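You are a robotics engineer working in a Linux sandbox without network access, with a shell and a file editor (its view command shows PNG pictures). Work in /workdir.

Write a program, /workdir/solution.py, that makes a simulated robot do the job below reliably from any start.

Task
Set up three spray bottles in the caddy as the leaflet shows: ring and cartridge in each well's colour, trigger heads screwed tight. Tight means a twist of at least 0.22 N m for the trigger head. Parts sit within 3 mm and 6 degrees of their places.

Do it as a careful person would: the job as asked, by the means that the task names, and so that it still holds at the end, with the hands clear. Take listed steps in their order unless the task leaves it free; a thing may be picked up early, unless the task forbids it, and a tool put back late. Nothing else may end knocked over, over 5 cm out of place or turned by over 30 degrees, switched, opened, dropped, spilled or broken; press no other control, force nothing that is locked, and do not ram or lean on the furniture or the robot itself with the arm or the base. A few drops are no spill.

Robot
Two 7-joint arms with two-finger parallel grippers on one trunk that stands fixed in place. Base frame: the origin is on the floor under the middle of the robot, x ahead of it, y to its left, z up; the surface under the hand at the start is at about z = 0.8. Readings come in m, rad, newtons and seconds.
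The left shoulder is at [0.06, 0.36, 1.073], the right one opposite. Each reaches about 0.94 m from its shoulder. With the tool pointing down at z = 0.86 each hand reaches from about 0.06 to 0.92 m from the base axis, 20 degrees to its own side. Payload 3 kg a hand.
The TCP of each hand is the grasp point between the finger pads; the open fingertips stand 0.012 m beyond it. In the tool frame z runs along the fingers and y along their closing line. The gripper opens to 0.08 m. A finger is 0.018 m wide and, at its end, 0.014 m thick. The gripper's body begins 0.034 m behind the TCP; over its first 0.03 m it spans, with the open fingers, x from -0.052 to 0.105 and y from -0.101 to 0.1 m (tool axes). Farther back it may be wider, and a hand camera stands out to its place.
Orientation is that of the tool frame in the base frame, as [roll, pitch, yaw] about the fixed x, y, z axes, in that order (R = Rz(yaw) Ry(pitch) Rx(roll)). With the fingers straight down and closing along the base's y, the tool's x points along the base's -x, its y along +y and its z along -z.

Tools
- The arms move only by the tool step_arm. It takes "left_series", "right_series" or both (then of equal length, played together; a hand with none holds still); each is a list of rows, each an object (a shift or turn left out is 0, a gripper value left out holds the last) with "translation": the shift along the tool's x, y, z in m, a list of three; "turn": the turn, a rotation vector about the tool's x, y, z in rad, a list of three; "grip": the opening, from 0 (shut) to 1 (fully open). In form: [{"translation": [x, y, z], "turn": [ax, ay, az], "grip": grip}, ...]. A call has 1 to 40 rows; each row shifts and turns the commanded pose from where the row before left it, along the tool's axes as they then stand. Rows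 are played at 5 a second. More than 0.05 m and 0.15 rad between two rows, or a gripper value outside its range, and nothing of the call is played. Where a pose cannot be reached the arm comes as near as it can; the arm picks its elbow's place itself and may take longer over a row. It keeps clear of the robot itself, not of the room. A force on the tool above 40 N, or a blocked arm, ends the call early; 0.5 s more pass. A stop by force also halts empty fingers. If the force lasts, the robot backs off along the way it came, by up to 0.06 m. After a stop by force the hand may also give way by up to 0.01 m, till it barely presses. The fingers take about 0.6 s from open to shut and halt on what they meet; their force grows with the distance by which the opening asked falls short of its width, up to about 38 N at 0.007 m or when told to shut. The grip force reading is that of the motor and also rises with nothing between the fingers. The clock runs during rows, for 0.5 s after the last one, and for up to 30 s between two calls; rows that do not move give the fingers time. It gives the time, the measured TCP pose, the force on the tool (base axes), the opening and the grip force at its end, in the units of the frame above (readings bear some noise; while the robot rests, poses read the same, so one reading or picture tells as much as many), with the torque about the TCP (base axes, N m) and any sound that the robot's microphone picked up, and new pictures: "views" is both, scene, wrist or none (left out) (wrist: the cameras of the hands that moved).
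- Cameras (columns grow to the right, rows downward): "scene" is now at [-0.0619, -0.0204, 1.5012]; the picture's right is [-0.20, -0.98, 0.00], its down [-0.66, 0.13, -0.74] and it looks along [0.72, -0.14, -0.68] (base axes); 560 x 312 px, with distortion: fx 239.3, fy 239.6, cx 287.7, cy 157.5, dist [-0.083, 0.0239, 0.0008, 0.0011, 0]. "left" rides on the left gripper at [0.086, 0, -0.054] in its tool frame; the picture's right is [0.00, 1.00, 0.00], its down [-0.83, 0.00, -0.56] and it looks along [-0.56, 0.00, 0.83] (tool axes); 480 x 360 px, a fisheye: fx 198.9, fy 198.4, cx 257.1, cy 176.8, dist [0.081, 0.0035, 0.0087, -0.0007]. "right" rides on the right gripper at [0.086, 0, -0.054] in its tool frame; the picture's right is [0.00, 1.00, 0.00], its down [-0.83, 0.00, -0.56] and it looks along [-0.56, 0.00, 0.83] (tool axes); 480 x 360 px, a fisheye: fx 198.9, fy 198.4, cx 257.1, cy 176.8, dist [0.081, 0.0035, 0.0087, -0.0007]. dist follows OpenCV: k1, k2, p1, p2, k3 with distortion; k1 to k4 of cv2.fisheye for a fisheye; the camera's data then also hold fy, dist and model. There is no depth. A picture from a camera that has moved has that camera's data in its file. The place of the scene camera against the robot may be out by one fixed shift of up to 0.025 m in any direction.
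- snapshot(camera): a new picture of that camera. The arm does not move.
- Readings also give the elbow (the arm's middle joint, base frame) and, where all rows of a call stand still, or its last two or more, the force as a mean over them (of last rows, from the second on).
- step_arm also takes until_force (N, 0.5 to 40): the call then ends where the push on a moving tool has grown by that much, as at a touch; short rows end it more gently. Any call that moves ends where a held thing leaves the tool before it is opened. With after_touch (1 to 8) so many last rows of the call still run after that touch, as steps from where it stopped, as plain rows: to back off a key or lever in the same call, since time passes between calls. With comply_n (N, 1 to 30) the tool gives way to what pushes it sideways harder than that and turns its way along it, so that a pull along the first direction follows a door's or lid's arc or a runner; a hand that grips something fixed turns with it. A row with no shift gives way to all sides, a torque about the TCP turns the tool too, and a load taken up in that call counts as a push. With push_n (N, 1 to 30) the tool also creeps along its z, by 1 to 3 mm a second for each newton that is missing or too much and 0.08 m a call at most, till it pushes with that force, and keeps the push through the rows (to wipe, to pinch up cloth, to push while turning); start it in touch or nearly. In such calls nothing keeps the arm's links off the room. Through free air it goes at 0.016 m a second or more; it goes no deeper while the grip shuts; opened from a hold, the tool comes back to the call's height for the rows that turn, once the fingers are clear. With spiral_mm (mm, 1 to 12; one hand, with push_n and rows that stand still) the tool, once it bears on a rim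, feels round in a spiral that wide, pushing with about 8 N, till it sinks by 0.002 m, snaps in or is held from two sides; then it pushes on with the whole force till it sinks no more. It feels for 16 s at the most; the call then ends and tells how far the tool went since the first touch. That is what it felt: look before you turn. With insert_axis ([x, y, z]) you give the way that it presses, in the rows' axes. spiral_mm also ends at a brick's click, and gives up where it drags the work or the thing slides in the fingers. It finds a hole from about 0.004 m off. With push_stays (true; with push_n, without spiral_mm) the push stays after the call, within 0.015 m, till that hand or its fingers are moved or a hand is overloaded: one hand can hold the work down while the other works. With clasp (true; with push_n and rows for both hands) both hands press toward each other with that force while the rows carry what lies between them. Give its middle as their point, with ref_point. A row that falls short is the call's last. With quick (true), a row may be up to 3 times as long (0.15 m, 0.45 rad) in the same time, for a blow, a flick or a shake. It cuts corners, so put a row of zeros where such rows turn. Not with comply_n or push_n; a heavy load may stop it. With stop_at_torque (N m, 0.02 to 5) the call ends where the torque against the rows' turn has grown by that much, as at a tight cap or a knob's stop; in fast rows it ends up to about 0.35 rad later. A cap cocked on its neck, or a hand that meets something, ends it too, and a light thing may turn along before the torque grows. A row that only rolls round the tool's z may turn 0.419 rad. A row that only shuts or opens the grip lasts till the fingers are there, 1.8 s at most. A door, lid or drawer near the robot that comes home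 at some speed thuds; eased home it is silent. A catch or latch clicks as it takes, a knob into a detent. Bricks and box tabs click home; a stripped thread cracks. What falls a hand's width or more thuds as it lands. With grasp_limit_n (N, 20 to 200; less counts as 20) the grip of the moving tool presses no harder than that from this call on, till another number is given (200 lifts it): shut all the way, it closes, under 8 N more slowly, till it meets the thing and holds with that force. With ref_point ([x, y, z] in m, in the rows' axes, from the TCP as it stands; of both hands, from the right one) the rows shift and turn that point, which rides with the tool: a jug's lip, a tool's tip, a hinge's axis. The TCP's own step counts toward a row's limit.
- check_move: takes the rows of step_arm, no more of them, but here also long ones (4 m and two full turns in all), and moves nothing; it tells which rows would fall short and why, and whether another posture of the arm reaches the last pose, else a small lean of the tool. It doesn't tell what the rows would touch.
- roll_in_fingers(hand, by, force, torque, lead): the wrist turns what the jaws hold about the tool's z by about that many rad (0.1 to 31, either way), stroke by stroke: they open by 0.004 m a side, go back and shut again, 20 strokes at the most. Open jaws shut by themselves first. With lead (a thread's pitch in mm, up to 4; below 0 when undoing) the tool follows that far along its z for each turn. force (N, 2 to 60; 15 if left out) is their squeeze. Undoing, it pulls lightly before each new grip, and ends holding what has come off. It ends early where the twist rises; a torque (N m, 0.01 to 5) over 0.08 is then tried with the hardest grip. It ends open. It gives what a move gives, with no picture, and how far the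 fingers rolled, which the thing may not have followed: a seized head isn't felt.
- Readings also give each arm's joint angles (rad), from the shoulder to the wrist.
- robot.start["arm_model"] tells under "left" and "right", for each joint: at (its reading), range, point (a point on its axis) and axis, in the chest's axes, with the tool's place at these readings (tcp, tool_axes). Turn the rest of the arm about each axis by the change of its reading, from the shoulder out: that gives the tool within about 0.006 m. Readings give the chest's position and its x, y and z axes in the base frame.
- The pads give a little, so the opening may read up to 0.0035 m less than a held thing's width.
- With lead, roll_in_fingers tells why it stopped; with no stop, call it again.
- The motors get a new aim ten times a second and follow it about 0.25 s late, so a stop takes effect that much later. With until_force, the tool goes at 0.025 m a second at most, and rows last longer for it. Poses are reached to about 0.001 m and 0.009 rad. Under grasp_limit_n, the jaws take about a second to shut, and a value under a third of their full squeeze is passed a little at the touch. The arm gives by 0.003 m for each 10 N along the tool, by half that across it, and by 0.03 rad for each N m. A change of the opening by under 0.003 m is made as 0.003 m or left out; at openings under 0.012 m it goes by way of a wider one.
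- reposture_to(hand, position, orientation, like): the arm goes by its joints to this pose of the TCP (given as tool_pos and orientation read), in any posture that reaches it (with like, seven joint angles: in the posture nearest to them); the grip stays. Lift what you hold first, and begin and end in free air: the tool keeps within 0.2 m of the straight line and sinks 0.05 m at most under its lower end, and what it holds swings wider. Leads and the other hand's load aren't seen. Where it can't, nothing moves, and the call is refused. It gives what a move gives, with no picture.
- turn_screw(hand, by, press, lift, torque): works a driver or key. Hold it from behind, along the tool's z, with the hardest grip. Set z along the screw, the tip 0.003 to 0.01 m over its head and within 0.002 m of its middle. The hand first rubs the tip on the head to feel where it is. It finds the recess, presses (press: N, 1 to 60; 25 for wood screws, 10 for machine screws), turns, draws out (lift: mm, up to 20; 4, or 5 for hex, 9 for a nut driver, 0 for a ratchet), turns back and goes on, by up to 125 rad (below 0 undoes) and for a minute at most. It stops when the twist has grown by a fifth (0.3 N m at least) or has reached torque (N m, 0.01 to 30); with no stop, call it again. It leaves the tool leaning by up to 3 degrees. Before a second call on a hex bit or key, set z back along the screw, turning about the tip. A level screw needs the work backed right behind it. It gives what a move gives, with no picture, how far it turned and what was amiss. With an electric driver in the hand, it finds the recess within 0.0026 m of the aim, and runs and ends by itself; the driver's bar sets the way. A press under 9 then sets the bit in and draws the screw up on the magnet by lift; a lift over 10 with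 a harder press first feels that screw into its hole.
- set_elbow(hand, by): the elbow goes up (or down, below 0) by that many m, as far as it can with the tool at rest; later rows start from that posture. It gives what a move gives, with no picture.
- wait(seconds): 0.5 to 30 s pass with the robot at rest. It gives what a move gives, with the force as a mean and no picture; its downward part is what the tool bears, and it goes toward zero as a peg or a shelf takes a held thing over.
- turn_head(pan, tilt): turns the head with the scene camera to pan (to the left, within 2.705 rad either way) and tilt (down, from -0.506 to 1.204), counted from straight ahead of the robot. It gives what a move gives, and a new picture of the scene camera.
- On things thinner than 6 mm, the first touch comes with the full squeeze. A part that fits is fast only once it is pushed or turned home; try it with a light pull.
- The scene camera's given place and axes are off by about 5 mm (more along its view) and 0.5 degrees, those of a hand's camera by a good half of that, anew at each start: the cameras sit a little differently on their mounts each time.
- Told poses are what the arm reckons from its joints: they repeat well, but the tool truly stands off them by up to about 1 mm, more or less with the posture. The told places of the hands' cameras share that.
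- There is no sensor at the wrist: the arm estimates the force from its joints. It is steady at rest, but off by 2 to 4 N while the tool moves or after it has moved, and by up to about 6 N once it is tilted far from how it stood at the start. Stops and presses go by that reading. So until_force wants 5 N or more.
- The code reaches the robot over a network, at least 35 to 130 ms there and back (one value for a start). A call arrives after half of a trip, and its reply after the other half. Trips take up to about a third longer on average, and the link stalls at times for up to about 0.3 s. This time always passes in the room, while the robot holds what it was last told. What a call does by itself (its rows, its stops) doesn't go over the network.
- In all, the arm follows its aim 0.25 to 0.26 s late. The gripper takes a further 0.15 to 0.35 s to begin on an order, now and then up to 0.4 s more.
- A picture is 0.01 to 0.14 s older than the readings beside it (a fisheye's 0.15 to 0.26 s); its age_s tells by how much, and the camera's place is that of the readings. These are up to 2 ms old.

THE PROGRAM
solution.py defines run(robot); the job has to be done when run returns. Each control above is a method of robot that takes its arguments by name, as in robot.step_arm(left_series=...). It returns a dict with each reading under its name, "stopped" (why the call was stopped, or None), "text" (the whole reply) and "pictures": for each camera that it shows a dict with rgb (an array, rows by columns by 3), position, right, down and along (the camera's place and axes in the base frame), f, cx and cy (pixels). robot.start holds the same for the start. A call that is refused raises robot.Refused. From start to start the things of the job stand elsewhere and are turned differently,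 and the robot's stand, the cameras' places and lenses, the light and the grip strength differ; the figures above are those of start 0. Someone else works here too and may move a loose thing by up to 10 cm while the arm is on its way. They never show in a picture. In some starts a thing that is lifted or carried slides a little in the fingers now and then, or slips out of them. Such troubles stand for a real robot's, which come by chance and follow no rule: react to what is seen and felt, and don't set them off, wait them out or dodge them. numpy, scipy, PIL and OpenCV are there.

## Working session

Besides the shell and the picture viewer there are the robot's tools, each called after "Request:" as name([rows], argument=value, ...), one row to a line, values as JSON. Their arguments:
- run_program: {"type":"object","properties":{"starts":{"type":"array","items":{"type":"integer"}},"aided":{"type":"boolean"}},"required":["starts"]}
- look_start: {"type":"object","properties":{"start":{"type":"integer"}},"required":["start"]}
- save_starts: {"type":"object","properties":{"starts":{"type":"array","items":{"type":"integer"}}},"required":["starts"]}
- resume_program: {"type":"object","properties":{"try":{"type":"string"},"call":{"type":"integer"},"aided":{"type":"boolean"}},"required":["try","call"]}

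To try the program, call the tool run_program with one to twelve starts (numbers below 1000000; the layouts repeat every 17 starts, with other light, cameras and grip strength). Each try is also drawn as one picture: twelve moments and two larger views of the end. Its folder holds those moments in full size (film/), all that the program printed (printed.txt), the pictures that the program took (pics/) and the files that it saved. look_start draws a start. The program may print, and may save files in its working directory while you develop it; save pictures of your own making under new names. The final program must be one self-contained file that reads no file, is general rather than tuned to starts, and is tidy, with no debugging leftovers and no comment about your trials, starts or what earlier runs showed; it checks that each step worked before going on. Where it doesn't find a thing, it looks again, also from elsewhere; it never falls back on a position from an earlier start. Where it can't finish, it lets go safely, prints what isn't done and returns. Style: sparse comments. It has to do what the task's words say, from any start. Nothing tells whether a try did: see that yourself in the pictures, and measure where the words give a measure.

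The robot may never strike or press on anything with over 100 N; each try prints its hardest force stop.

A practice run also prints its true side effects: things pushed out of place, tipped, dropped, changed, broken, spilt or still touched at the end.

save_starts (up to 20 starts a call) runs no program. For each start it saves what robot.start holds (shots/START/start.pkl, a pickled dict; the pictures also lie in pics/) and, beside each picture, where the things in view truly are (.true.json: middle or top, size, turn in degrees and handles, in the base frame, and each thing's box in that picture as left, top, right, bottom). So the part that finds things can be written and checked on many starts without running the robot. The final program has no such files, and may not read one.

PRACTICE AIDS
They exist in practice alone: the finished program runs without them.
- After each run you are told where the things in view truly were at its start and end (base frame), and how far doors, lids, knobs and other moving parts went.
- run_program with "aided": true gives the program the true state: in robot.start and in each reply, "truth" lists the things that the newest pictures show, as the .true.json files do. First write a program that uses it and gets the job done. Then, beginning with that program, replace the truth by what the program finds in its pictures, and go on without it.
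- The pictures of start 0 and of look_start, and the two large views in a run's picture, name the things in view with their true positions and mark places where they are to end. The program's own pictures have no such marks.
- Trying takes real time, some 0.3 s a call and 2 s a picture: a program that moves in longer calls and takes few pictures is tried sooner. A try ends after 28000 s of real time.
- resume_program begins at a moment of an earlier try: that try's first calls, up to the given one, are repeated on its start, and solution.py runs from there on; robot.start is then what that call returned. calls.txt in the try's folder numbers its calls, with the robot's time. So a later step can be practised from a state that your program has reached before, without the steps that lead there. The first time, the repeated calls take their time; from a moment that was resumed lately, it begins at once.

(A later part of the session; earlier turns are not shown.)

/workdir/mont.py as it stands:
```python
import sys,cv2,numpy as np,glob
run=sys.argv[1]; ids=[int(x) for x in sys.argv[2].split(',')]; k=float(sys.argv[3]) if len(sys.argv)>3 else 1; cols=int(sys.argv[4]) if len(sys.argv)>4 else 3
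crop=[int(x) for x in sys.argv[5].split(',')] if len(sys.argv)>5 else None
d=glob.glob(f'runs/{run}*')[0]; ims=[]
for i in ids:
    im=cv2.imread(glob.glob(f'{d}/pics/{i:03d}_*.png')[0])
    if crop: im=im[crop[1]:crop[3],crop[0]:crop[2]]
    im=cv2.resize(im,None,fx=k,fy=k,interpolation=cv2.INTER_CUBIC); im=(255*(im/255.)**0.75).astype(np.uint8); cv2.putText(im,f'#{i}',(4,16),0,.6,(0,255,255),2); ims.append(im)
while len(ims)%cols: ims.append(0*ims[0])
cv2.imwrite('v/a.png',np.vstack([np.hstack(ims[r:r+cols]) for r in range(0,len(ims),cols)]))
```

View /workdir/v/a.png

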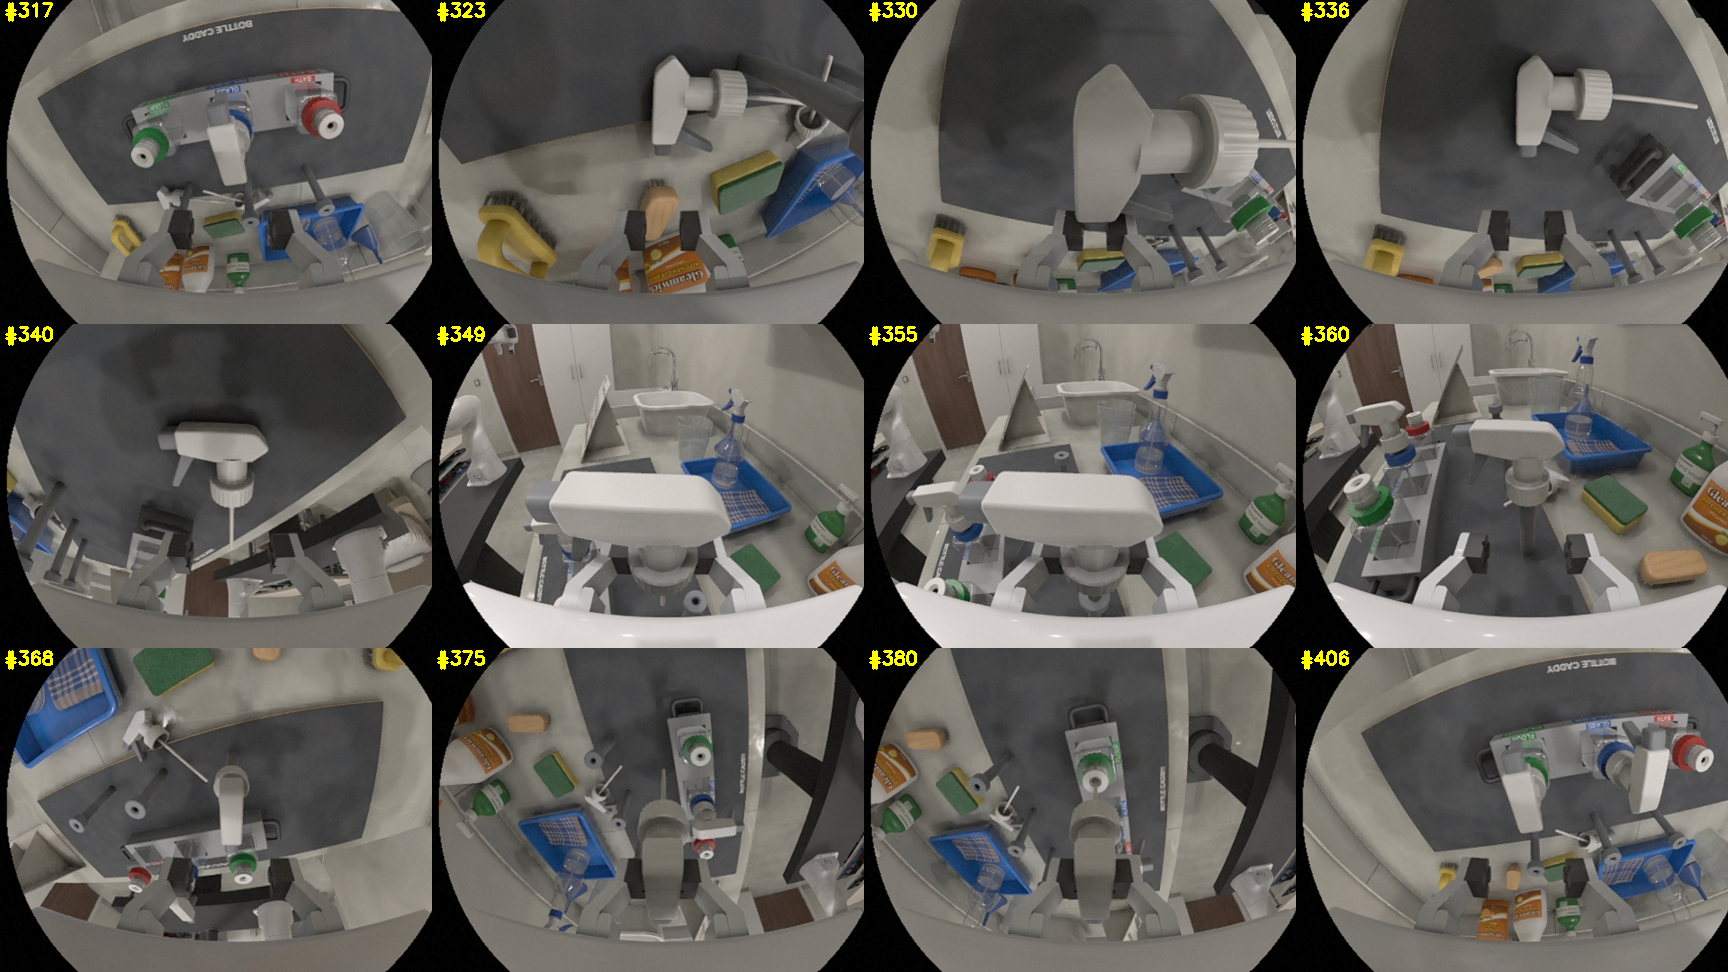

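```bash
cd /workdir && python mont.py 052_start236 411,419,424,429,439,444,449,455,461,466,485 0.9 4; sed -n 405,438p runs/052_start236/calls.txt | head -3; cat runs/052_start236/pics/485_right.json
```

```text
405 828.6 s reposture_to
406 829.6 s reposture_to
407 830.7 s wait
{"position": [0.5499, -0.1108, 1.0869], "right": [0.1704, 0.985, -0.0262], "down": [0.8197, -0.1269, 0.5586], "along": [0.5468, -0.1167, -0.8291], "f": 198.9, "cx": 257.1, "cy": 176.8, "fy": 198.4, "dist": [0.081, 0.0035, 0.0087, -0.0007], "model": "fisheye", "age_s": 0.159}
```

View /workdir/v/a.png

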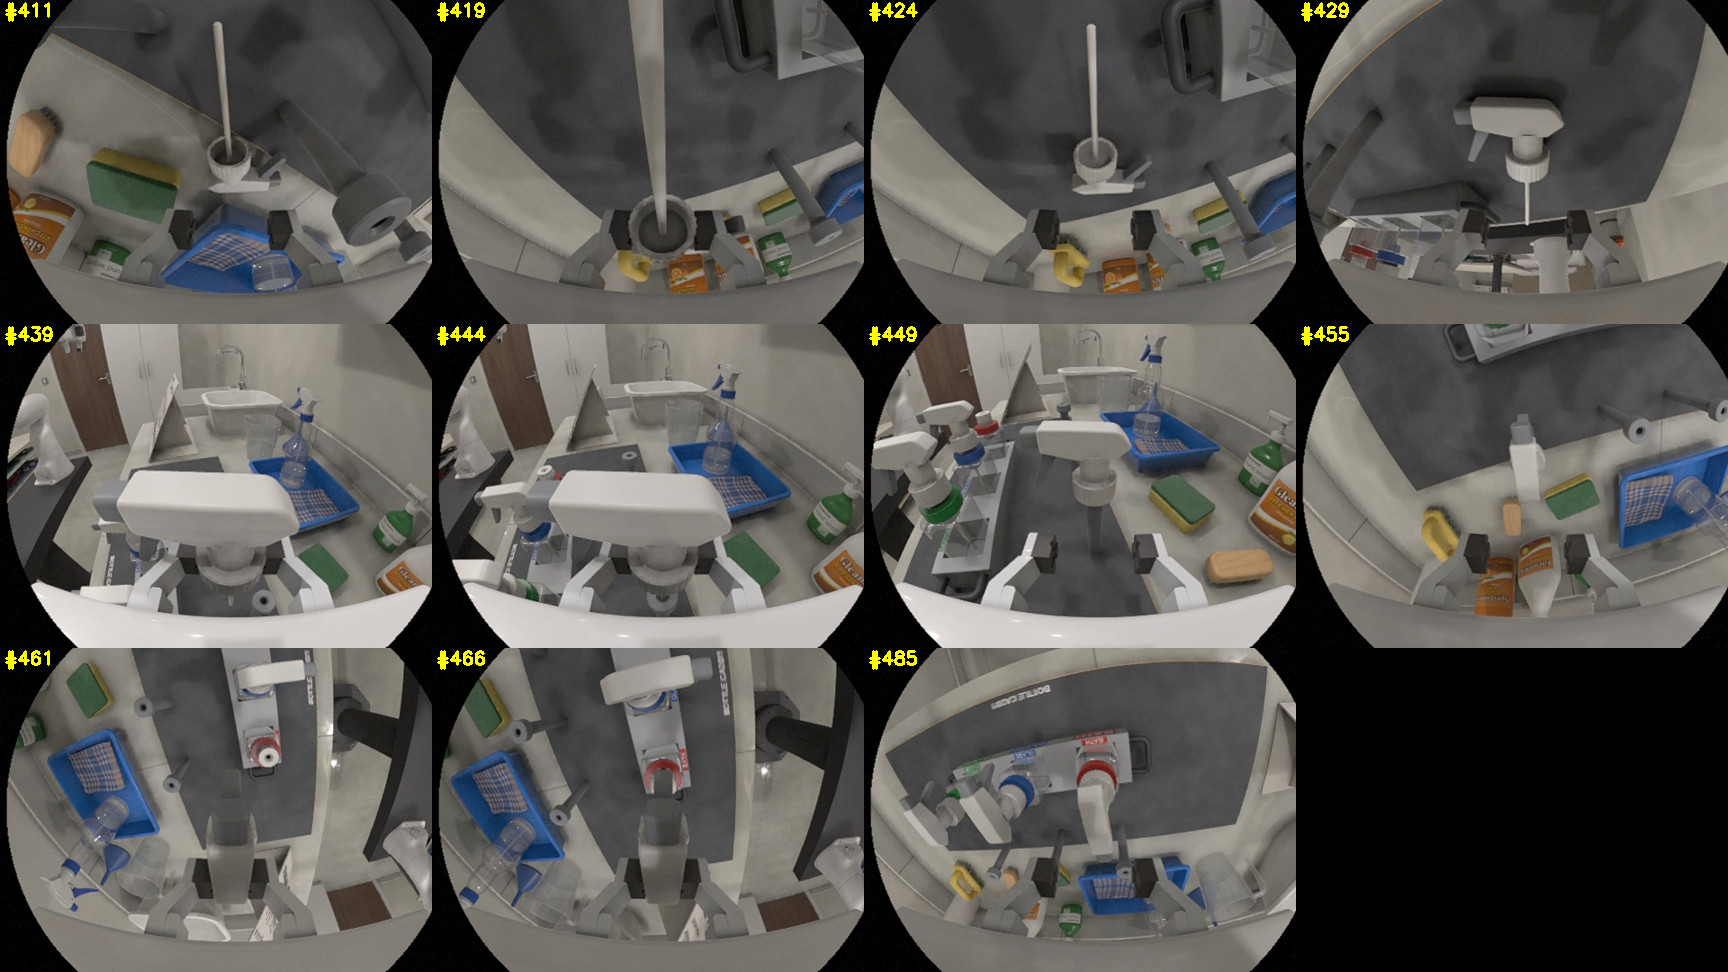

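```bash
cd /workdir && cat src/e_plan.py
```

```text
# ---------------------------------------------------------------- ways to hold a part

HOVER = 70 * MM
CROWN, LIFT = 149 * MM, 127 * MM  # where a standing head is held, and how far it is lifted to clear its post
SAG = {"bottle": 22 * MM, "ring": 8 * MM, "cartridge": 12 * MM, "head": 40 * MM}  # a part may hang lower than reckoned
SPINS = {"bottle": 4, "ring": 24, "cartridge": 24, "head": 1}


class Holds:
    """Tool poses in a part's frame, before and after the jaws have centred the part.

    The hand comes to an exact hold along its own z, to a rough one from straight above.
    """

    def __init__(self, T, shut, width, opening, cost, rough):
        self.T, self.shut, self.width, self.opening, self.cost, self.rough = T, shut, width, opening, cost, rough


def exact_holds(name, rows):
    """From rows of spin, height, tilt, flip, how far the TCP stays back, width, opening and cost."""
    spin, height, tilt, flip, back, width, opening, cost = np.transpose(rows)
    T = turn(Z, spin * DEG) @ shift(Z, height * MM) @ turn(Y, tilt * DEG + np.pi) @ turn(Z, flip * np.pi)
    T = T @ shift(-Z, back * MM)
    fits = hand_gaps(SHAPES[name].skin, T, opening * MM, HOVER) > 1.4 * MM
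    return Holds(T[fits], T[fits], width[fits] * MM, opening[fits] * MM, cost[fits], False)


def lean_cost(tilt):
    """Leaning back puts the camera below the part, from where it sees little of the well."""
    return abs(tilt) / 25 + max(-45 - tilt, 0) / 15


def ring_height(tilt):
    return 2 + 12 * np.cos(tilt * DEG) + 9 * abs(np.sin(tilt * DEG))


HOLDS = {
    "bottle": exact_holds("bottle", [
        (0, height, tilt, 0, 0, 49, 66, lean_cost(tilt) + cost) for tilt in range(-135, 136, 15)
        for height, cost in ((85.5, 2), (82.5, 0), (77, -0.2), (62, 0), (40, 0), (18, 1))]),
    "ring": exact_holds("red ring", [
        (0, ring_height(tilt) + more, tilt, 0, 0, 44, 58, abs(tilt) / 15 + more)
        for tilt in range(-45, 46, 15) for more in (0, 2.5)]),
    "cartridge": exact_holds("red cartridge", [
        (0, 47.5, tilt, 0, back, 28, 42, lean_cost(tilt) + back / 2) for tilt in range(-90, 91, 15) for back in (0, 6)]
        + [(0, 25, tilt, 0, 0, 20.5, 38, 3 + lean_cost(tilt) / 2) for tilt in range(-135, 136, 15)]),
    # The camera rides on the shroud's side, from where it sees the tube's end and the post.
    "head": exact_holds("head", [
        (spin, 102.5, tilt, 0, back, 36, 45, abs(spin % 180 - 90) / 12 + cost + back / 2)
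        for spin in (60, 75, 90, 105, 120, 240, 255, 270, 285, 300) for back in (0, 4)
        for tilt, cost in ((87, 1), (85, 0), (82.5, 2), (80, 6), (74, 12))]),
    "lying head": exact_holds("head", [
        (spin, 102.5, tilt, flip, back, 36, 45, abs(spin % 180 - 90) / 12 + abs(tilt - 100) / 20 + back / 2)
        for spin in (60, 75, 90, 105, 120, 240, 255, 270, 285, 300) for tilt in range(45, 150, 10)
        for flip in (0, 1) for back in (0, 5)]),
    "standing head": exact_holds("head", [
        (0, CROWN / MM, tilt, flip, 0, 21, 44, 10 * flip + abs(tilt)) for flip in (0, 1) for tilt in (0, -13, 13)]),
}
# How a part in a well is made fast: pressed down with the fingertips or, if it is a head, held to be screwed.
FASTENINGS = {"bottle": exact_holds("bottle", [(0, 130, 0, 0, 0, 14, 14, 0)]),
              "ring": exact_holds("red ring", [(0, 28, 0, 0, 0, 33, 33, 0)]),
              "cartridge": exact_holds("red cartridge", [(0, 63, 0, 0, 0, 6, 6, 0)]),
              "head": exact_holds("head", [(0, CROWN / MM, 0, flip, 0, 21, 44, flip) for flip in (0, 1)])}
# Where else a part can be pinched: the ends of the line on which the TCP may lie, the turn of the closing line,
# width, depth of the pads, spins, and how far the closing jaws may draw the part along.
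ENDWISE = turn(X, np.pi / 2)
PINCHES = {
    "bottle": [((0, 0, 15), (0, 0, 84), pose(), 49, 9, 4, 10),
               ((0, 0, 100), (0, 0, 110), pose(), 27.6, 9, 360, 10)],
    "ring": [((0, 0, 5), (0, 0, 5), pose(), 44, 13, 360, 15),
             ((0, 18.2, 6), (0, 18.2, 6), pose(), 7.4, 12, 360, 33)],
    "cartridge": [((0, 0, 47.5), (0, 0, 47.5), pose(), 28, 8, 360, 8),
                  ((0, 0, 10), (0, 0, 34), pose(), 20.5, 8, 360, 20),
                  ((0, 0, 24.3), (0, 0, 24.3), ENDWISE, 48.6, 8, 1, 12)],
    "head": [((0, 0, 10), (0, 0, 84), pose(), 4, 6, 360, 3),
             ((0, 0, 103), (0, 0, 105), pose(), 36, 8, 360, 12),
             ((17, 0, 124.3), (12.5, 0, 124.3), ENDWISE, 59, 12, 1, 8),
             ((-13, 0, 124.3), (-12, 0, 124.3), ENDWISE, 59, 12, 1, 8),
             ((55, 0, 146.2), (49, 0, 146.2), ENDWISE, 12, 9, 1, 6)],
}


def pinched(pinch, genes):
    """Rough holds at a pinch, from rows of numbers between 0 and 1."""
    worst, best, closing, width, depth, spins, draw = pinch
    spin, place, tilt, flip, roll, aside, back, play = genes.T
    roll, play, line = (roll - 0.5) * 60 * DEG, 6 + 10 * play, np.subtract(worst, best)
    aside = (2 * aside - 1) * abs(2 * aside - 1) * np.minimum((80 - width - play) / 2, draw)
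    back = back * (depth - width / 2 * abs(np.sin(roll)))
    T = turn(Z, np.floor(spin * spins) * 2 * np.pi / spins) @ shift(best + np.outer(place, line), MM)
    T = T @ closing @ turn(Y, 2 * np.pi * tilt) @ turn(Z, np.round(flip) * np.pi)
    cost = abs(roll) / (8 * DEG) + abs(aside) / 5 + back / 6 + place * np.linalg.norm(line) / 25
    return Holds(T @ turn(X, roll) @ shift(Y, aside * MM) @ shift(-Z, back * MM), T @ shift(-Z, back * MM),
                 np.full(len(T), width * MM), (width + play + 2 * abs(aside)) * MM, cost, True)


def rough_holds(arms, world, body, thorough=True, rest=None):
    """Searches for holds that keep clear of everything around the body, and of the floors where it is to rest."""
    def pressed(holds):
        """The cost of the closing jaws drawing the body against something."""
        gaps = world.load_gaps(body.T @ holds.T @ inv(holds.shut), outline)[1]
        return 4 * np.maximum(touching - gaps, 0) / MM

    def merit(pinch, genes):
        holds = pinched(pinch, genes)
        T = body.T @ holds.T
        floors, zones = world.room_gaps(T, holds.opening)
        spare = np.max([arm.spare_reach(T) for arm in arms], 0)
        downward = -0.1 * T[:, 2, 2] - 0.04
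        if rest is not None:
            floors = np.minimum(floors, world.room_gaps(rest @ holds.shut, holds.opening)[0])
            downward = np.minimum(downward, -0.1 * (rest @ holds.shut)[:, 2, 2] - 0.04)
        gaps = np.array([touchy(floors), zones, touchy(spare - 2 * MM), downward, *np.ones((2, len(T)))])
        live = np.flatnonzero(gaps.min(0) > -25 * MM)
        gaps[-2, live] = touchy(hand_gaps(skin, T[live], holds.opening[live], far=4 * MM))
        live = np.flatnonzero(gaps.min(0) > -25 * MM)
        gaps[-1, live] = hand_gaps(world.points, T[live], holds.opening[live])
        live, merits = np.flatnonzero(gaps.min(0) > -25 * MM), 1e6 * gaps.min(0)
        if len(live):
            cost = holds.cost[live] + pressed(pinched(pinch, genes[live]))
            merits[live] = -snug(gaps[:, live], -np.inf).sum(0) - cost
        return merits

    def touchy(gaps):
        return np.interp(gaps, MM * np.array([-99, 1.5, 4]), MM * np.array([-300, 1.5, 14]))

    random, skin, outline, found, top = np.random.default_rng(0), body.skin, body.shape.skin[::3], [], -np.inf
    touching = min(world.load_gaps(body.T[None], body.shape.skin)[1, 0], 0)
    for attempt in range(4):
        for pinch, flip in itertools.product(PINCHES[body.kind], (0.0, 1.0)):
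            genes = random.random((1200, 8))
            for spread in (0.15, 0.12, 0.07, 0.04) * (1 + bool(attempt)) + (0.02, 0):
                genes[:, 3] = flip
                merits = merit(pinch, genes)
                best = genes[np.argsort(-merits)[:12]]
                changes = spread * random.normal(size=(10, *best.shape)) * (0.3, 1, 0.3, 0, 2, 2, 2, 2)
                genes = np.vstack([best, *(best + changes)])
                genes[:, 4:], genes[:, 1] = np.clip(genes[:, 4:], 0, 1), np.clip(genes[:, 1], 0, 1)
            holds, top = pinched(pinch, best[::2]), max(top, merits.max())
            fits = hand_gaps(skin, body.T @ holds.T, holds.opening) > 0.8 * MM
            columns = holds.T, holds.shut, holds.width, holds.opening, holds.cost + pressed(holds)
            found.append([column[fits] for column in columns])
        if top > -12 or not thorough:
            break
    return Holds(*(np.concatenate(column) for column in zip(*found)), True)


def standing(body):
    return body.kind == "head" and lean(body.T) < 30 * DEG


def holds_for(body, goal):
    if standing(body):
        return HOLDS["standing head"]
    return HOLDS["lying head" if body.kind == "head" and goal.kind == "mat" else body.kind]


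# ---------------------------------------------------------------- planning

def spun(poses, count):
    return (np.array(poses)[:, None] @ turn(Z, np.arange(count) * 2 * np.pi / count)).reshape(-1, 4, 4)


def alike_poses(body):
    """The poses that look the same as the body's; round parts start with their y axis level."""
    T = body.T
    if SPINS[body.kind] > 4 and lean(T) > 3 * DEG:
        T = T @ turn(Z, heading(T[2, :3]))
    return spun([T, T @ RING_FLIP] if body.kind == "ring" and lean(T) > 60 * DEG else [T], SPINS[body.kind])


def tight(gaps, least):
    """The cost of small gaps; infinite below the least."""
    return np.where(gaps > least, (np.maximum(13 * MM - gaps, 0) / (4 * MM)) ** 2, np.inf)


def snug(gaps, least):
    """The same for the hand beside a thing, where the last millimetres count most."""
    return tight(gaps, least) + 1.5 * np.maximum(4 - gaps / MM, 0) ** 2


def reach(arm, world, poses, holds, base, hover=None, most=120):
    """Costs and postures for the part in each pose (rows) with each hold (columns).

    With a hover, the part is in the hand and comes down from where that shifts it to.
    """
    rise = 0 if hover is None else hover[2, 3]
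    cost = np.array(np.broadcast_to(base, (len(poses), len(holds.T))), float)
    postures = np.zeros(cost.shape + (7,))
    p, h = np.nonzero(np.isfinite(cost))
    T, total = poses[p] @ (holds.shut if rise else holds.T)[h], cost[p, h]

    def keep(chosen):
        nonlocal p, h, T, total
        p, h, T, total = p[chosen], h[chosen], T[chosen], total[chosen]
        return len(p)

    def best(count):
        order = np.argsort(total + 3 * np.random.default_rng(0).random(len(p)))
        return keep(order[np.isfinite(total[order])][:count])

    cost[:] = np.inf
    total += np.where(T[:, 2, 2] < 0.2, tight(arm.spare_reach(T), 0), np.inf)
    if not best(30 * most):
        return cost, postures
    floors, zones = world.room_gaps(T, holds.opening[h])
    total += np.where(floors > 1 * MM, tight(zones, 1 * MM), np.inf)
    if not best(8 * most):
        return cost, postures
    gaps = hand_gaps(world.points, T, holds.opening[h], 0 if holds.rough else HOVER)
    for share in (0.3, 0.6, 1) if rise else ():
        tilted = np.flatnonzero((gaps > 1 * MM) & (T[:, 2, 2] > -0.999))
        above = shift(Z, share * rise) @ T[tilted]
        gaps[tilted] = np.minimum(gaps[tilted], hand_gaps(world.points, above, holds.width[h[tilted]]))
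    total += snug(gaps, -0.5 * MM if holds.rough else 2.5 * MM)
    if not best(most):
        return cost, postures
    q, strain = arm.solve(T)
    gaps, ends = world.arm_gaps(arm, q), [shift(Z, HOVER) @ T if holds.rough else T @ shift(-Z, HOVER)]
    for end in ends + ([shift(Z, rise) @ T, hover @ T] if rise else []):
        there, error = arm.inverse(end, q, 6)
        gaps = np.minimum(gaps, np.where(error < 1 * MM, world.arm_gaps(arm, there), -1))
    across = np.maximum(-np.sign(arm.shoulder[1]) * T[:, 1, 3] - 0.1, 0)
    cost[p, h], postures[p, h] = total + strain + tight(gaps, 0) + 30 * across, q
    return cost, postures


class Goal:
    """Poses at which a part may be put, and their costs. It enters the place at `mouth` above them.

    Before that, the hand looks from a little higher, and from `beside` them.
    """

    def __init__(self, kind, poses, mouth, cost=0.0, beside=(0, 0, 0)):
        self.kind, self.poses, self.cost = kind, np.array(poses), np.zeros(len(poses)) + cost
        self.mouth, self.beside, self.drop = mouth, np.array(beside), 0.0

    @property
    def hover(self):
        return pose(self.beside + (self.mouth + 28 * MM) * Z)

    def variants(self):
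        """The goal, then the same from its other side, or a little above the mat for fingers below the part."""
        yield self
        if self.kind == "well" and self.beside.any():
            goal = copy.copy(self)
            goal.beside, goal.cost = -self.beside, self.cost + 3
            yield goal
        for drop in (4 * MM, 8 * MM) if self.kind == "mat" else ():
            goal = copy.copy(self)
            goal.poses, goal.drop, goal.cost = shift(Z, drop) @ self.poses, drop, self.cost + drop / MM
            yield goal

    def turned_from(self, T):
        """A few of its poses in which other sides of the part face up than at T, the least turned first."""
        chosen = [T]
        for rest in sorted(self.poses, key=lambda rest: -round(rest[2, :3] @ T[2, :3], 3)):
            if all(rest[2, :3] @ other[2, :3] < np.cos(20 * DEG) for other in chosen):
                chosen.append(rest)
        return chosen[1:4]


class Plan:
    def __init__(self, body, cost, arm, holds, h, pick, q_pick, goal, g, q_place):
        self.body, self.cost, self.arm, self.pick, self.q_pick, self.rough = body, cost, arm, pick, q_pick, holds.rough
        self.goal, self.place, self.q_place = goal, goal.poses[g], q_place
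        self.hold, self.shut, self.width, self.opening = holds.T[h], holds.shut[h], holds.width[h], holds.opening[h]

    def least_gap(self, world):
        """On the hand's way to the part, and on its way out with it."""
        T, load = self.pick @ self.hold, carry(inv(self.shut), self.body.shape.skin)
        return min(way_out(self.arm, world, T, self.opening, part=self.body.skin)[1],
                   way_out(self.arm, world, T, self.width, load)[1])


def first(plans):
    return next(filter(None, plans), None)


def cheapest(plans):
    return min(filter(None, plans), key=lambda plan: plan.cost, default=None)


def plan_move(arms, world, body, goal, holds=None):
    """The best way for one arm to take the body straight to the goal, or None."""
    if not goal or not len(goal.poses):
        return None
    holds, plans = holds or holds_for(body, goal), []
    poses = body.T[None] if holds.rough else alike_poses(body)
    tools = poses[:, None] @ holds.T
    base = holds.cost + sum(15 * (np.linalg.norm(tools - failed, axis=(2, 3)) < 0.5) for failed in body.failed)
    for arm in arms if len(holds.T) else ():
        pick, q_pick = reach(arm, world, poses, holds, base, shift(Z, LIFT) if standing(body) else None)
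        place, q_place = reach(arm, world, goal.poses, holds, pick.min(0) + goal.cost[:, None], goal.hover)
        for h in np.flatnonzero(np.isfinite(place.min(0))):
            p, g = pick[:, h].argmin(), place[:, h].argmin()
            plans.append(Plan(body, place[g, h], arm, holds, h, poses[p], q_pick[p, h], goal, g, q_place[g, h]))
    checked = []
    for plan in sorted(plans, key=lambda plan: plan.cost):
        if len(checked) == 8 or checked and cheapest(checked).cost <= plan.cost:
            break
        gap = FAR if standing(body) or holds is FASTENINGS[body.kind] else plan.least_gap(world)
        plan.cost += 6 * max(2.5 - gap / MM, 0) if gap > -1.5 * MM else np.inf
        checked.append(plan)
    return cheapest(plan for plan in checked if plan.cost < np.inf)


def onward(arms, world, body, stops, goal):
    """The cost of taking the body from each of the stops on to the goal."""
    holds, count, costs = holds_for(body.at(stops[0]), goal), SPINS[body.kind], []
    for arm in arms:
        place = reach(arm, world, goal.poses, holds, holds.cost + goal.cost[:, None], goal.hover)[0].min(0)
        pick = reach(arm, world, spun(stops, count), holds, place, most=300)[0]
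        costs.append(pick.reshape(len(stops), -1).min(1))
    return np.min(costs, 0)


def free_spots(board, points, count):
    """Places on the mat with the most room around them."""
    spots = carry(board.T, block(np.arange(-0.11, 0.1, 0.02), np.arange(-0.33, 0.34, 0.02), [0]))
    room = np.minimum(cKDTree(points[:, :2]).query(spots[:, :2])[0], 0.11)
    merit = room - 0.05 * np.linalg.norm(spots[:, :2] - board.T[:2, 3] + (0.1, 0), axis=1)
    chosen = []
    for _ in range(count):
        chosen.append(spots[merit.argmax()] * (1, 1, 0))
        merit[np.linalg.norm(spots[:, :2] - chosen[-1][:2], axis=1) < 0.05] = -np.inf
    return chosen


def layby(arms, board, world, later, body, goal, avoid):
    """A goal of places on the mat from which the body can go on to the given goal in the later world."""
    attitudes = [] if body.kind == "head" else resting(body.name, 0, MAT, (0, 30, 60) if body.kind == "bottle" else [0])
    if body.kind in LYING and lean(body.T) > 60 * DEG:
        lying = resting(body.name, LYING[body.kind], MAT, range(0, 360, 20))
        attitudes += [T for T in lying if body.kind != "head" or T[2, 1] * body.T[2, 1] >= 0]
    taken = np.vstack([world.points, later.points, avoid])
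    stops = np.array([pose(spot) @ T for spot in free_spots(board, taken, 8) for T in attitudes])
    skins = carry(stops, body.shape.skin[::3])
    room = cKDTree(taken).query(skins, distance_upper_bound=FAR)[0].min(1)
    inside = (abs(carry(inv(board.T), skins)[..., :2]) < (0.152, 0.385)).mean((1, 2)) > 0.97
    stops, room = stops[(room > 14 * MM) & inside], room[(room > 14 * MM) & inside]
    if not len(stops):
        return None
    cost = np.minimum(onward(arms, later, body, stops, goal), 60) + 3 * (lean(stops) > 0.1) + tight(room / 2, 0)
    return Goal("mat", spun(stops, SPINS[body.kind]), SAG[body.kind] + 10 * MM, np.repeat(cost, SPINS[body.kind]))


def way_out(arm, world, T, opening, load=None, part=None):
    """Poses through which the hand gets from T into the open, and the least gap on the way.

    It carries the load, or its open fingers pass the part.
    """
    def gaps_at(steps):
        poses = shift(steps.reshape(-1, 3), 1) @ T
        gaps = np.minimum(world.gaps(poses, opening), arm.spare_reach(poses) + 5 * MM)
        if part is not None:
            gaps = np.minimum(gaps, hand_gaps(part, poses, opening, far=FAR) + 3 * MM)
        if load is not None:
            loaded = world.load_gaps(poses, load)
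            gone = np.linalg.norm(steps.reshape(-1, 3), axis=1)
            touch = np.clip(2.5 * MM - loaded[:, :1], 0, [0 * gone + FAR, np.interp(gone, (0, 0.07), (4 * MM, 1 * MM))])
            gaps = np.minimum(gaps, np.min(loaded + touch, 0))
        return gaps.reshape(steps.shape[:2])

    def risk(gaps):
        return np.exp(-np.minimum(gaps, 8 * MM) / (1.5 * MM))

    def best_of(paths):
        steps = np.hstack([paths, paths[:, -1:] + np.outer(range(1, 16), 8 * MM * Z)])
        gaps, last = gaps_at(steps), paths.shape[1] - 1
        high = np.where(steps[..., 2] > min(50 * MM, paths[0, -1, 2] - MM), gaps, -1)[:, last:]
        ends = last + np.where(high.max(1) > 18 * MM, (high > 18 * MM).argmax(1), high.argmax(1))
        gaps = np.where(np.arange(gaps.shape[1]) <= ends[:, None], np.minimum(gaps, 8 * MM), 8 * MM)
        risks = risk(gaps).sum(1)
        risks[:2] *= (0.5, 0.7) if load is None else (0.7, 0.5)
        best = risks.argmin()
        stops = [*bends(paths[best]), steps[best, ends[best]]][:None if ends[best] > last else -1]
        return [pose(step) @ T for step in stops], gaps[best].min()

    shares = np.linspace(0, 1, 19)[:, None]
    plain = np.array([-HOVER * T[:3, 2], HOVER * Z])[:, None] * shares
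    way, gap = best_of(plain)
    if gap > 2.4 * MM or gaps_at(np.zeros((1, 1, 3))) < gap + 0.2 * MM:
        return way, gap
    steep = MM * lathe((6, 55), (14, 55), (35, 55), sides=8)[:, None] * shares
    fans = [MM * lathe((54, rise), sides=36)[:, None] * shares for rise in (8, 30)]
    return best_of(np.vstack([plain, steep, *(winding(fan, risk(gaps_at(fan))) for fan in fans)]))


def winding(fan, risks):
    """The safest paths of several lengths outward through a fan of rays; they may cross from ray to ray."""
    rays, rings = risks.shape
    totals, paths, found = np.zeros(rays), fan.copy(), []
    for k in range(1, rings):
        across = np.linalg.norm(fan[:, None, k] - fan[:, k], axis=2) / np.linalg.norm(fan[0, 1])
        options = np.where(across < 1.5, totals + across * (0.01 + 0.3 * risks[:, k, None]), np.inf)
        totals, paths = options.min(1) + risks[:, k], paths[options.argmin(1)]
        paths[:, k:] = fan[:, k, None]
        if k % 3 == 0:
            found.append(paths[np.argsort(totals + 3 * risks[:, k])[:6:2]])
    return np.vstack(found)


def bends(path):
    """The points at which the path changes its direction, and its end."""
    path = path[np.r_[True, np.diff(path, axis=0).any(1)]]
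    legs = unit(np.diff(path, axis=0))
    return path[1:][np.r_[np.sum(legs[1:] * legs[:-1], 1) < 0.999, True]]


def route(arm, world, begin, end, opening, load):
    """Postures through which the arm gets from one posture to another, raised no farther than needed."""
    def ways():
        low = [(level, 0, count) for level in (0, 0.96, 1, 1.035, 1.07, 1.105, 1.14) for count in (2, 4)]
        for level, back, count in low[::4 if load is None else 1] + [(1.22, 0, 2), (1.14, 0.12, 2), (1.25, 0.15, 2)]:
            q = np.linspace(begin, end, count)
            T = arm.forward(q)[0]
            raised = T.copy()
            raised[:, :3, 3] = np.linspace(*np.maximum(T[[0, -1], :3, 3], (-1, -1, level)), count) - back * X
            vias = arm.inverse(raised, q, 10, 0)[0]
            yield [begin, *vias[np.linalg.norm(raised - T, axis=(1, 2)) > 10 * MM], end]

    tried = []
    for stops in ways():
        q = np.vstack([np.linspace(a, b, int(abs(b - a).max() / 0.04) + 2) for a, b in zip(stops, stops[1:])])
        T = arm.forward(q)[0]
        gaps = np.minimum(world.gaps(T, opening), world.arm_gaps(arm, q) + 10 * MM)[None]
        gaps = gaps if load is None else np.minimum(gaps, world.load_gaps(T, load))
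        wanted = np.minimum(*(gaps[:, [k]] + 0.15 * np.linalg.norm((T - T[k])[:, :2, 3], axis=1) for k in (0, -1)))
        spare = np.min(gaps - np.minimum(wanted - 0.2 * abs(wanted), 22 * MM))
        if load is not None:  # what is carried stays over the counter
            x = carry(world.back @ T, load.mean(0)[None])[:, 0, 0]
            spare = min(spare, max(x.min() - min(x[0], x[-1], FLOORS[0, 0, 0] + 40 * MM) + 15 * MM, -5 * MM))
        if spare >= 0:
            return stops[1:]
        tried.append((spare, stops[1:]))
    enough = max(max(spare for spare, _ in tried) - 1.5 * MM, -12 * MM)
    return first(stops for spare, stops in tried if spare > enough)
```

```bash
cd /workdir && cat src/d_arm.py; cat dev.py | head -60
```

```text
# ---------------------------------------------------------------- arms and room

class Arm:
    HOME = np.array([0, 0, 0, 1.9, 0, 1.25, -0.78])
    STIFF = np.array([1, 0.3, 2, 0.3, 0.4, 0.3, 0.1])

    def __init__(self, side, start):
        model = start["arm_model"][side]
        chest = pose(start["chest position"], np.transpose(start["chest axes"]))
        self.side, self.mount = side, np.zeros(6)
        self.zero, (self.low, self.high) = np.array(model["at"]), np.transpose(model["range"])
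        self.low[3] = max(self.low[3], 0.5)  # short of the straight elbow
        self.points = carry(chest, np.array(model["point"]))
        self.axes = unit(np.array(model["axis"]) @ chest[:3, :3].T)
        self.tool = chest @ pose(model["tcp"], Rotation.from_matrix(np.transpose(model["tool_axes"])).as_matrix())
        self.shoulder = self.points[1]
        self.parked = pose((0.3, np.sign(self.shoulder[1]) * 0.45, 1.25)) @ DOWN
        self.parked_joints = self.solve(self.parked[None])[0][0]
        self.twin = self.spine(self.parked_joints[None])[0] * (1, -1, 1)  # the other arm, parked

    def forward(self, q):
        """Tool poses, joint axes and joint places for rows of joint angles."""
        T = np.tile(np.eye(4), (len(q), 1, 1))
        R, axes, points = T[:, :3, :3], [], []
        for axis, point, angle in zip(self.axes, self.points, (q - self.zero).T[..., None, None]):
            axes.append(R @ axis)
            points.append(R @ point + T[:, :3, 3])
            K = np.cross(np.eye(3), axis)
            R[:] = R @ (np.eye(3) + np.sin(angle) * K + (1 - np.cos(angle)) * (K @ K))
            T[:, :3, 3] = points[-1] - R @ point
        return T @ self.tool, np.stack(axes, 1), np.stack(points, 1)

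    def spine(self, q):
        """Points along the forearm and the wrist, and last the middle of the hand."""
        T, _, joints = self.forward(q)
        forearm = [joints[:, 3] + share * (joints[:, 5] - joints[:, 3]) for share in (0, 0.4, 0.7, 1)]
        return np.stack(forearm + [T[:, :3, 3] - back * T[:, :3, 2] for back in (0.21, 0.07)], 1)

    def inverse(self, T, q, rounds=30, pull=0.2):
        """Joint angles near q for the poses, and how far they fall short."""
        for left in range(rounds, 0, -1):
            now, axes, points = self.forward(q)
            error = np.c_[(T - now)[:, :3, 3], 0.2 * rotvec(T[:, :3, :3] @ now[:, :3, :3].swapaxes(1, 2))]
            Jt = np.concatenate([np.cross(axes, now[:, None, :3, 3] - points), 0.2 * axes], 2)
            J = Jt.swapaxes(1, 2)
            ease = np.maximum(self.low + 0.4 - q, 0) - np.maximum(q - self.high + 0.4, 0)
            drift = (pull * (left > 6) * (self.STIFF * (self.HOME - q) + 4 * ease))[..., None]
            step = (drift + Jt @ np.linalg.solve(J @ Jt + 2e-4 * np.eye(6), error[..., None] - J @ drift))[..., 0]
            step /= np.maximum(1, abs(step).max(1, keepdims=True) / 0.5)
            q = np.clip(q + step, self.low + 0.06, self.high - 0.06)
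        return q, np.linalg.norm(error, axis=1)

    def spare_reach(self, T):
        """How much farther the wrist could get from the shoulder with the tool at each pose."""
        local = carry(inv(T), self.shoulder[None])[:, 0]
        return 0.717 - np.hypot(np.hypot(local[:, 0], local[:, 1]) - 0.088, local[:, 2] + 0.21)

    def strain(self, q):
        room = np.minimum(q - self.low, self.high - q)
        return np.sum(self.STIFF * (q - self.HOME) ** 2 + 30 * np.maximum(0.4 - room, 0) ** 2, -1)

    def solve(self, T):
        """The easiest posture for each pose, and its strain (infinite if out of reach)."""
        goals, q = np.repeat(T, 3, 0), np.tile(self.HOME, (3 * len(T), 1))
        q[:, 0] = heading(goals[:, :3, 3] - self.shoulder)
        q[:, 4] = np.tile((0, 1.6, -1.6), len(T))
        roll = heading((inv(self.forward(q)[0]) @ goals)[:, :3, 0])
        q[:, 6] += wrap(roll)
        q, error = self.inverse(goals, q)
        strain = np.where(error < 0.5 * MM, self.strain(q), np.inf).reshape(-1, 3)
        return q.reshape(-1, 3, 7)[np.arange(len(T)), strain.argmin(1)], strain.min(1)


def box_gaps(points, boxes, corners=itertools.repeat(0.0)):
    """Signed distance from each point to the nearest of the boxes, whose upright edges may be rounded."""
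    gaps = np.full(points.shape[:-1], np.inf, points.dtype)
    for box, radius in zip(boxes.astype(points.dtype), corners):
        x, y, z = (np.maximum(low - points[..., k], points[..., k] - high) for k, (low, high) in enumerate(box))
        gaps = np.minimum(gaps, beyond(beyond(x + radius, y + radius) - radius, z))
    return gaps


def beyond(a, b):
    return np.sqrt(np.maximum(a, 0) ** 2 + np.maximum(b, 0) ** 2) + np.minimum(np.maximum(a, b), 0)


# Tool frame: palm, its bulge in two steps, flange, plug, camera, boom, wrist, knob. A finger counts y from its pad.
HAND = MM * np.array([[(-18.5, 18.5), (-104, 104), (-104, -35)], [(-25.5, 25.5), (-104, 0), (-92, -70)],
                      [(-32, 32), (-104, 0), (-140, -92)], [(-32.5, 32.5), (-45, 50), (-105, -88)],
                      [(-54, 0), (-16, 16), (-82, -47)], [(72, 113), (-18, 18), (-85, -47)],
                      [(20, 100), (-14, 14), (-102, -70)], [(-45, 45), (-45, 45), (-215, -105)],
                      [(0, 80), (0, 80), (-158, -112)]])
HAND_CORNERS = [radius * MM for radius in (6, 6, 10, 32, 4, 2, 2, 45, 28)]
FINGER = MM * np.array([[(-9, 9), (0, 14.5), (-7.5, 12)], [(-10, 10), (0, 20), (-14, -7.5)],
                        [(-11, 11), (3, 26), (-35, -14)]])
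# Board frame: what the hands may come close to, and the walls, shelf and stored things that they keep off.
FLOORS = np.array([[(-0.2, 1), (-1, 2), (-1, COUNTER - MAT)], [(-0.16, 0.16), (-0.39, 0.39), (-1, 0)]])
KEEP_OFF = MM * np.array([
    [(-999, 999), (-999, -620), (-99, 999)], [(440, 999), (-999, 999), (-99, 999)],
    [(250, 999), (-999, 999), (590, 999)], [(226, 999), (-999, 999), (-99, 24)],
    [(210, 999), (0, 280), (-99, 52)], [(205, 999), (-430, -340), (-99, 72)],
    [(245, 999), (300, 999), (-99, 150)], [(290, 999), (140, 290), (-99, 300)],
    [(335, 999), (-999, 999), (-99, 300)], [(140, 999), (500, 999), (-99, 150)]])
FAR = 25 * MM
BATCH = 128


def hand_gaps(points, T, opening, sweep=0.0, far=14 * MM):
    """The least distance of the hand at each pose from the points; sweep adds its way in along z."""
    hand, finger = HAND.copy(), FINGER.copy()
    hand[:, 2, 0] -= sweep
    finger[:, 2, 0] -= sweep
    half, gaps = np.broadcast_to(opening, len(T)) / 2, np.full(len(T), far)
    for k in range(0, len(T), 24):
        rows = np.arange(k, min(k + 24, len(T)))
        middles = T[rows, :3, 3] - 0.08 * T[rows, :3, 2]
        near = points[((points > middles.min(0) - 0.16) & (points < middles.max(0) + 0.16)).all(1)]
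        back = inv(T[rows]).astype(np.float32)
        x, y, z = (back[:, :3, :3] @ near.T.astype(np.float32) + back[:, :3, 3:]).swapaxes(0, 1)
        pad = abs(y) - half[rows, None].astype(np.float32)
        by_hand = (z < far - 35 * MM) & (abs(y) < 104 * MM + far) & (abs(x - 30 * MM) < 84 * MM + far)
        by_finger = (z < far + 12 * MM) & (abs(x) < 11 * MM + far) & (abs(pad - 13 * MM) < 13 * MM + far)
        for close, across, boxes, corners in ((by_hand, y, hand, HAND_CORNERS), (by_finger, pad, finger, (0, 0, 0))):
            counts = close.sum(1)
            if counts.any():
                found = box_gaps(np.array([x[close], across[close], z[close]]).T, boxes, corners)
                hit = rows[counts > 0]
                gaps[hit] = np.minimum(gaps[hit], np.minimum.reduceat(found, (counts.cumsum() - counts)[counts > 0]))
    return gaps


class World:
    """What stands in the way: the given bodies and the room around the board."""

    def __init__(self, board, bodies, zones=(), give=0.0):
        self.back, self.bodies, self.zones = inv(board.T), [board, *bodies], np.array([*KEEP_OFF, *zones])
        self.zones[self.zones[:, 2, 1] < 0.1] += give * np.array([(1, 0), (1, -1), (0, -0.5)])
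        self.points = np.vstack([body.skin for body in self.bodies])
        self.tree = cKDTree(self.points)

    def room_gaps(self, T, opening):
        """Distances of the hand from the floors and from the zones."""
        hand, finger = (np.vstack([block(*box) for box in boxes]) for boxes in (HAND, FINGER))
        finger = finger + np.broadcast_to(opening, len(T))[:, None, None] * Y / 2
        corners = np.hstack([np.tile(hand, (len(T), 1, 1)), finger, finger * (1, -1, 1)])
        corners = carry(self.back @ T, corners).astype(np.float32)
        floors = box_gaps(corners, FLOORS)
        floors[:, :len(hand)] -= 3 * MM
        return floors.min(1), box_gaps(corners, self.zones).min(1)

    def arm_gaps(self, arm, q):
        """The least distance of the arm from anything, the other arm included."""
        spine = arm.spine(q)
        room = box_gaps(carry(self.back, spine[:, :-1]), np.vstack([FLOORS, self.zones]))
        things = self.tree.query(spine[:, :-1], distance_upper_bound=0.1)[0]
        twin = np.linalg.norm(spine[:, :, None] - arm.twin, axis=-1).min((1, 2)) - 0.22
        return np.minimum(np.minimum(room, things).min(1) - 62 * MM, np.minimum(twin, FAR))

    def load_gaps(self, T, load):
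        """For the load at each pose, the least distances from the room and from the bodies; below 0 inside them."""
        if len(T) > BATCH:
            return np.hstack([self.load_gaps(T[k:k + BATCH], load) for k in range(0, len(T), BATCH)])
        points = carry(T, load)
        room = box_gaps(carry(self.back, points), np.vstack([FLOORS, self.zones])).min(1) + 4 * MM
        gaps, low, high = np.full(len(points), FAR), points.min(1) - FAR, points.max(1) + FAR
        for body in self.bodies:
            for piece in body.shape.solids:
                corners = carry(body.T, piece.corners)
                rows = np.flatnonzero(((high > corners.min(0)) & (low < corners.max(0))).all(1))
                if len(rows) and piece.radius < 0.3:
                    near = (points[rows] > corners.min(0) - FAR) & (points[rows] < corners.max(0) + FAR)
                    row, k = np.nonzero(near.all(2))
                    np.minimum.at(gaps, rows[row], -piece.depth(carry(inv(body.T), points[rows[row], k])))
        return np.array([room, gaps])

    def gaps(self, T, opening):
        """The least distance of the hand from anything; the fingers may come closer to the floors."""
        floors, zones = self.room_gaps(T, opening)
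        return np.min([floors + 3 * MM, zones, hand_gaps(self.points, T, opening, far=FAR)], 0)
import pickle,glob,os,time,sys
import numpy as np, cv2
np.set_printoptions(suppress=True,linewidth=200,precision=4)
for f in sorted(glob.glob('/workdir/src/*.py')): exec(compile(open(f).read(),f,'exec'))
from vw import sheet
SEAT0=pose((.0862,0,-.0542),Rotation.from_matrix(np.c_[[0,1,0],[-.829,0,-.559],[-.559,0,.829]]).as_matrix())@turn(X,-.2*DEG)
def load(run,widths=None,mounts=None):
    if isinstance(run,int): run=os.path.basename((glob.glob(f'/workdir/runs/018_start{run}')+glob.glob(f'/workdir/runs/019_start{run}'))[0])
    S=pickle.load(open(f'/workdir/runs/{run}/shots.pkl','rb'))
    M=mounts or {'left':np.zeros(6),'right':np.zeros(6)}
    V=[]
    for i,s in enumerate(S):
        v=View(s,pose(*s['tool']),0.08 if widths is None else widths[i],SEAT0,M[s['hand']]); v.raw=s['rgb']; v.tag=s['tag']; v.truth=s['truth']; v.hand=s['hand']; V.append(v)
    th={(t['name'],tuple(t['centre'])):t for s in S for t in (s['truth'] or [])}
    return V,M,list(th.values())
def draw(v,bodies,k=3,crop=None,others=(),found=False,gamma=0.75):
    im=cv2.resize((255*np.clip(v.rgb/1.3,0,1)**gamma).astype(np.uint8),None,fx=k,fy=k,interpolation=cv2.INTER_CUBIC)
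    for b in bodies:
        e=Edges(b,v,2,[o for o in list(bodies)+list(others) if o is not b])
        if not e.count: continue
        for p,n,m,t in zip(e.uv,e.normal,e.miss,e.trust):
            cv2.circle(im,tuple(np.round(((p+.5)*k-.5)*4).astype(int)),3,(255,255,0) if t*np.exp(-(m/.9)**2)>.4 else (255,0,255),-1,shift=2)
    if crop is not None:
        c,r=crop; c=v.project(np.array(c)); im=cv2.getRectSubPix(im,(int(2*r*k),int(2*r*k)),tuple(map(float,c*k)))
    return im
def undump(d):
    def B(x):
        b = Body(x[0], x[1]); b.moves = x[2]; return b
    fixed = [B(x) for x in d["fixed"]]; sc = Scene(B(d["board"]), fixed[0]); sc.fixed, sc.zones = fixed, d["zones"]
    sc.loose = [B(x) for x in d["loose"]]
    for place, colour, parts in d["wells"]:
        w = Well(sc.caddy, place, colour); w.parts = {b.kind: b for b in map(B, parts)}; sc.wells.append(w)
    return sc
_RUN={}
def rundata(run):
    if run not in _RUN: _RUN[run]=pickle.load(open(f'/workdir/runs/{run}/dev.pkl','rb'))
    return _RUN[run]
def shot(run,i):
    s=rundata(run)[1][i]; p=dict(s['picture']); p['rgb']=cv2.imdecode(p['rgb'],1)
    m=np.zeros(6) if not s['scene'] else s['scene']['mounts'][s['hand']=='left'].copy()
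    v=View(p,s['tool'],s['width'],s.get('seat',SEAT0),m); v.raw=p['rgb']; v.truth=s['truth']; v.hand=s['hand']; v.call=s['call']
    v.scene=undump(s['scene']) if s['scene'] else None
    v.held=Body(s['held'][0],s['tool']@s['held'][1]) if s['held'] else None
    return v
_CAL={}
def recal(run):
    if run not in _CAL:
        M={'left':np.zeros(6),'right':np.zeros(6)}; sc=undump(rundata(run)[0][0]); V=[shot(run,i) for i in range(1,11)]
        for v in V: v.mount=M[v.hand]
        pv=[pad_view([v for v in V if v.hand==h]) for h in M]
        for r in (COARSE,FINE): fit([sc.caddy,sc.board],V,FLAT,r,pad_views=pv)
        _CAL[run]=M
    return _CAL[run]
def cshot(run,i):
    v=shot(run,i); v.mount=recal(run)[v.hand]; return v
KEY={"caddy": "bottle caddy", "board": "bottle caddy board", "bottle": "square bottle", "head": "trigger head"}
def true_of(b,truth):
    key=KEY.get(b.name); L=[t for t in truth or [] if (t["name"] == key if key else t["name"].startswith(b.name.split()[0]) and t["name"].endswith(b.kind))]
    return min(L,key=lambda t:np.linalg.norm(b.centre-t['centre'])) if L else None
```

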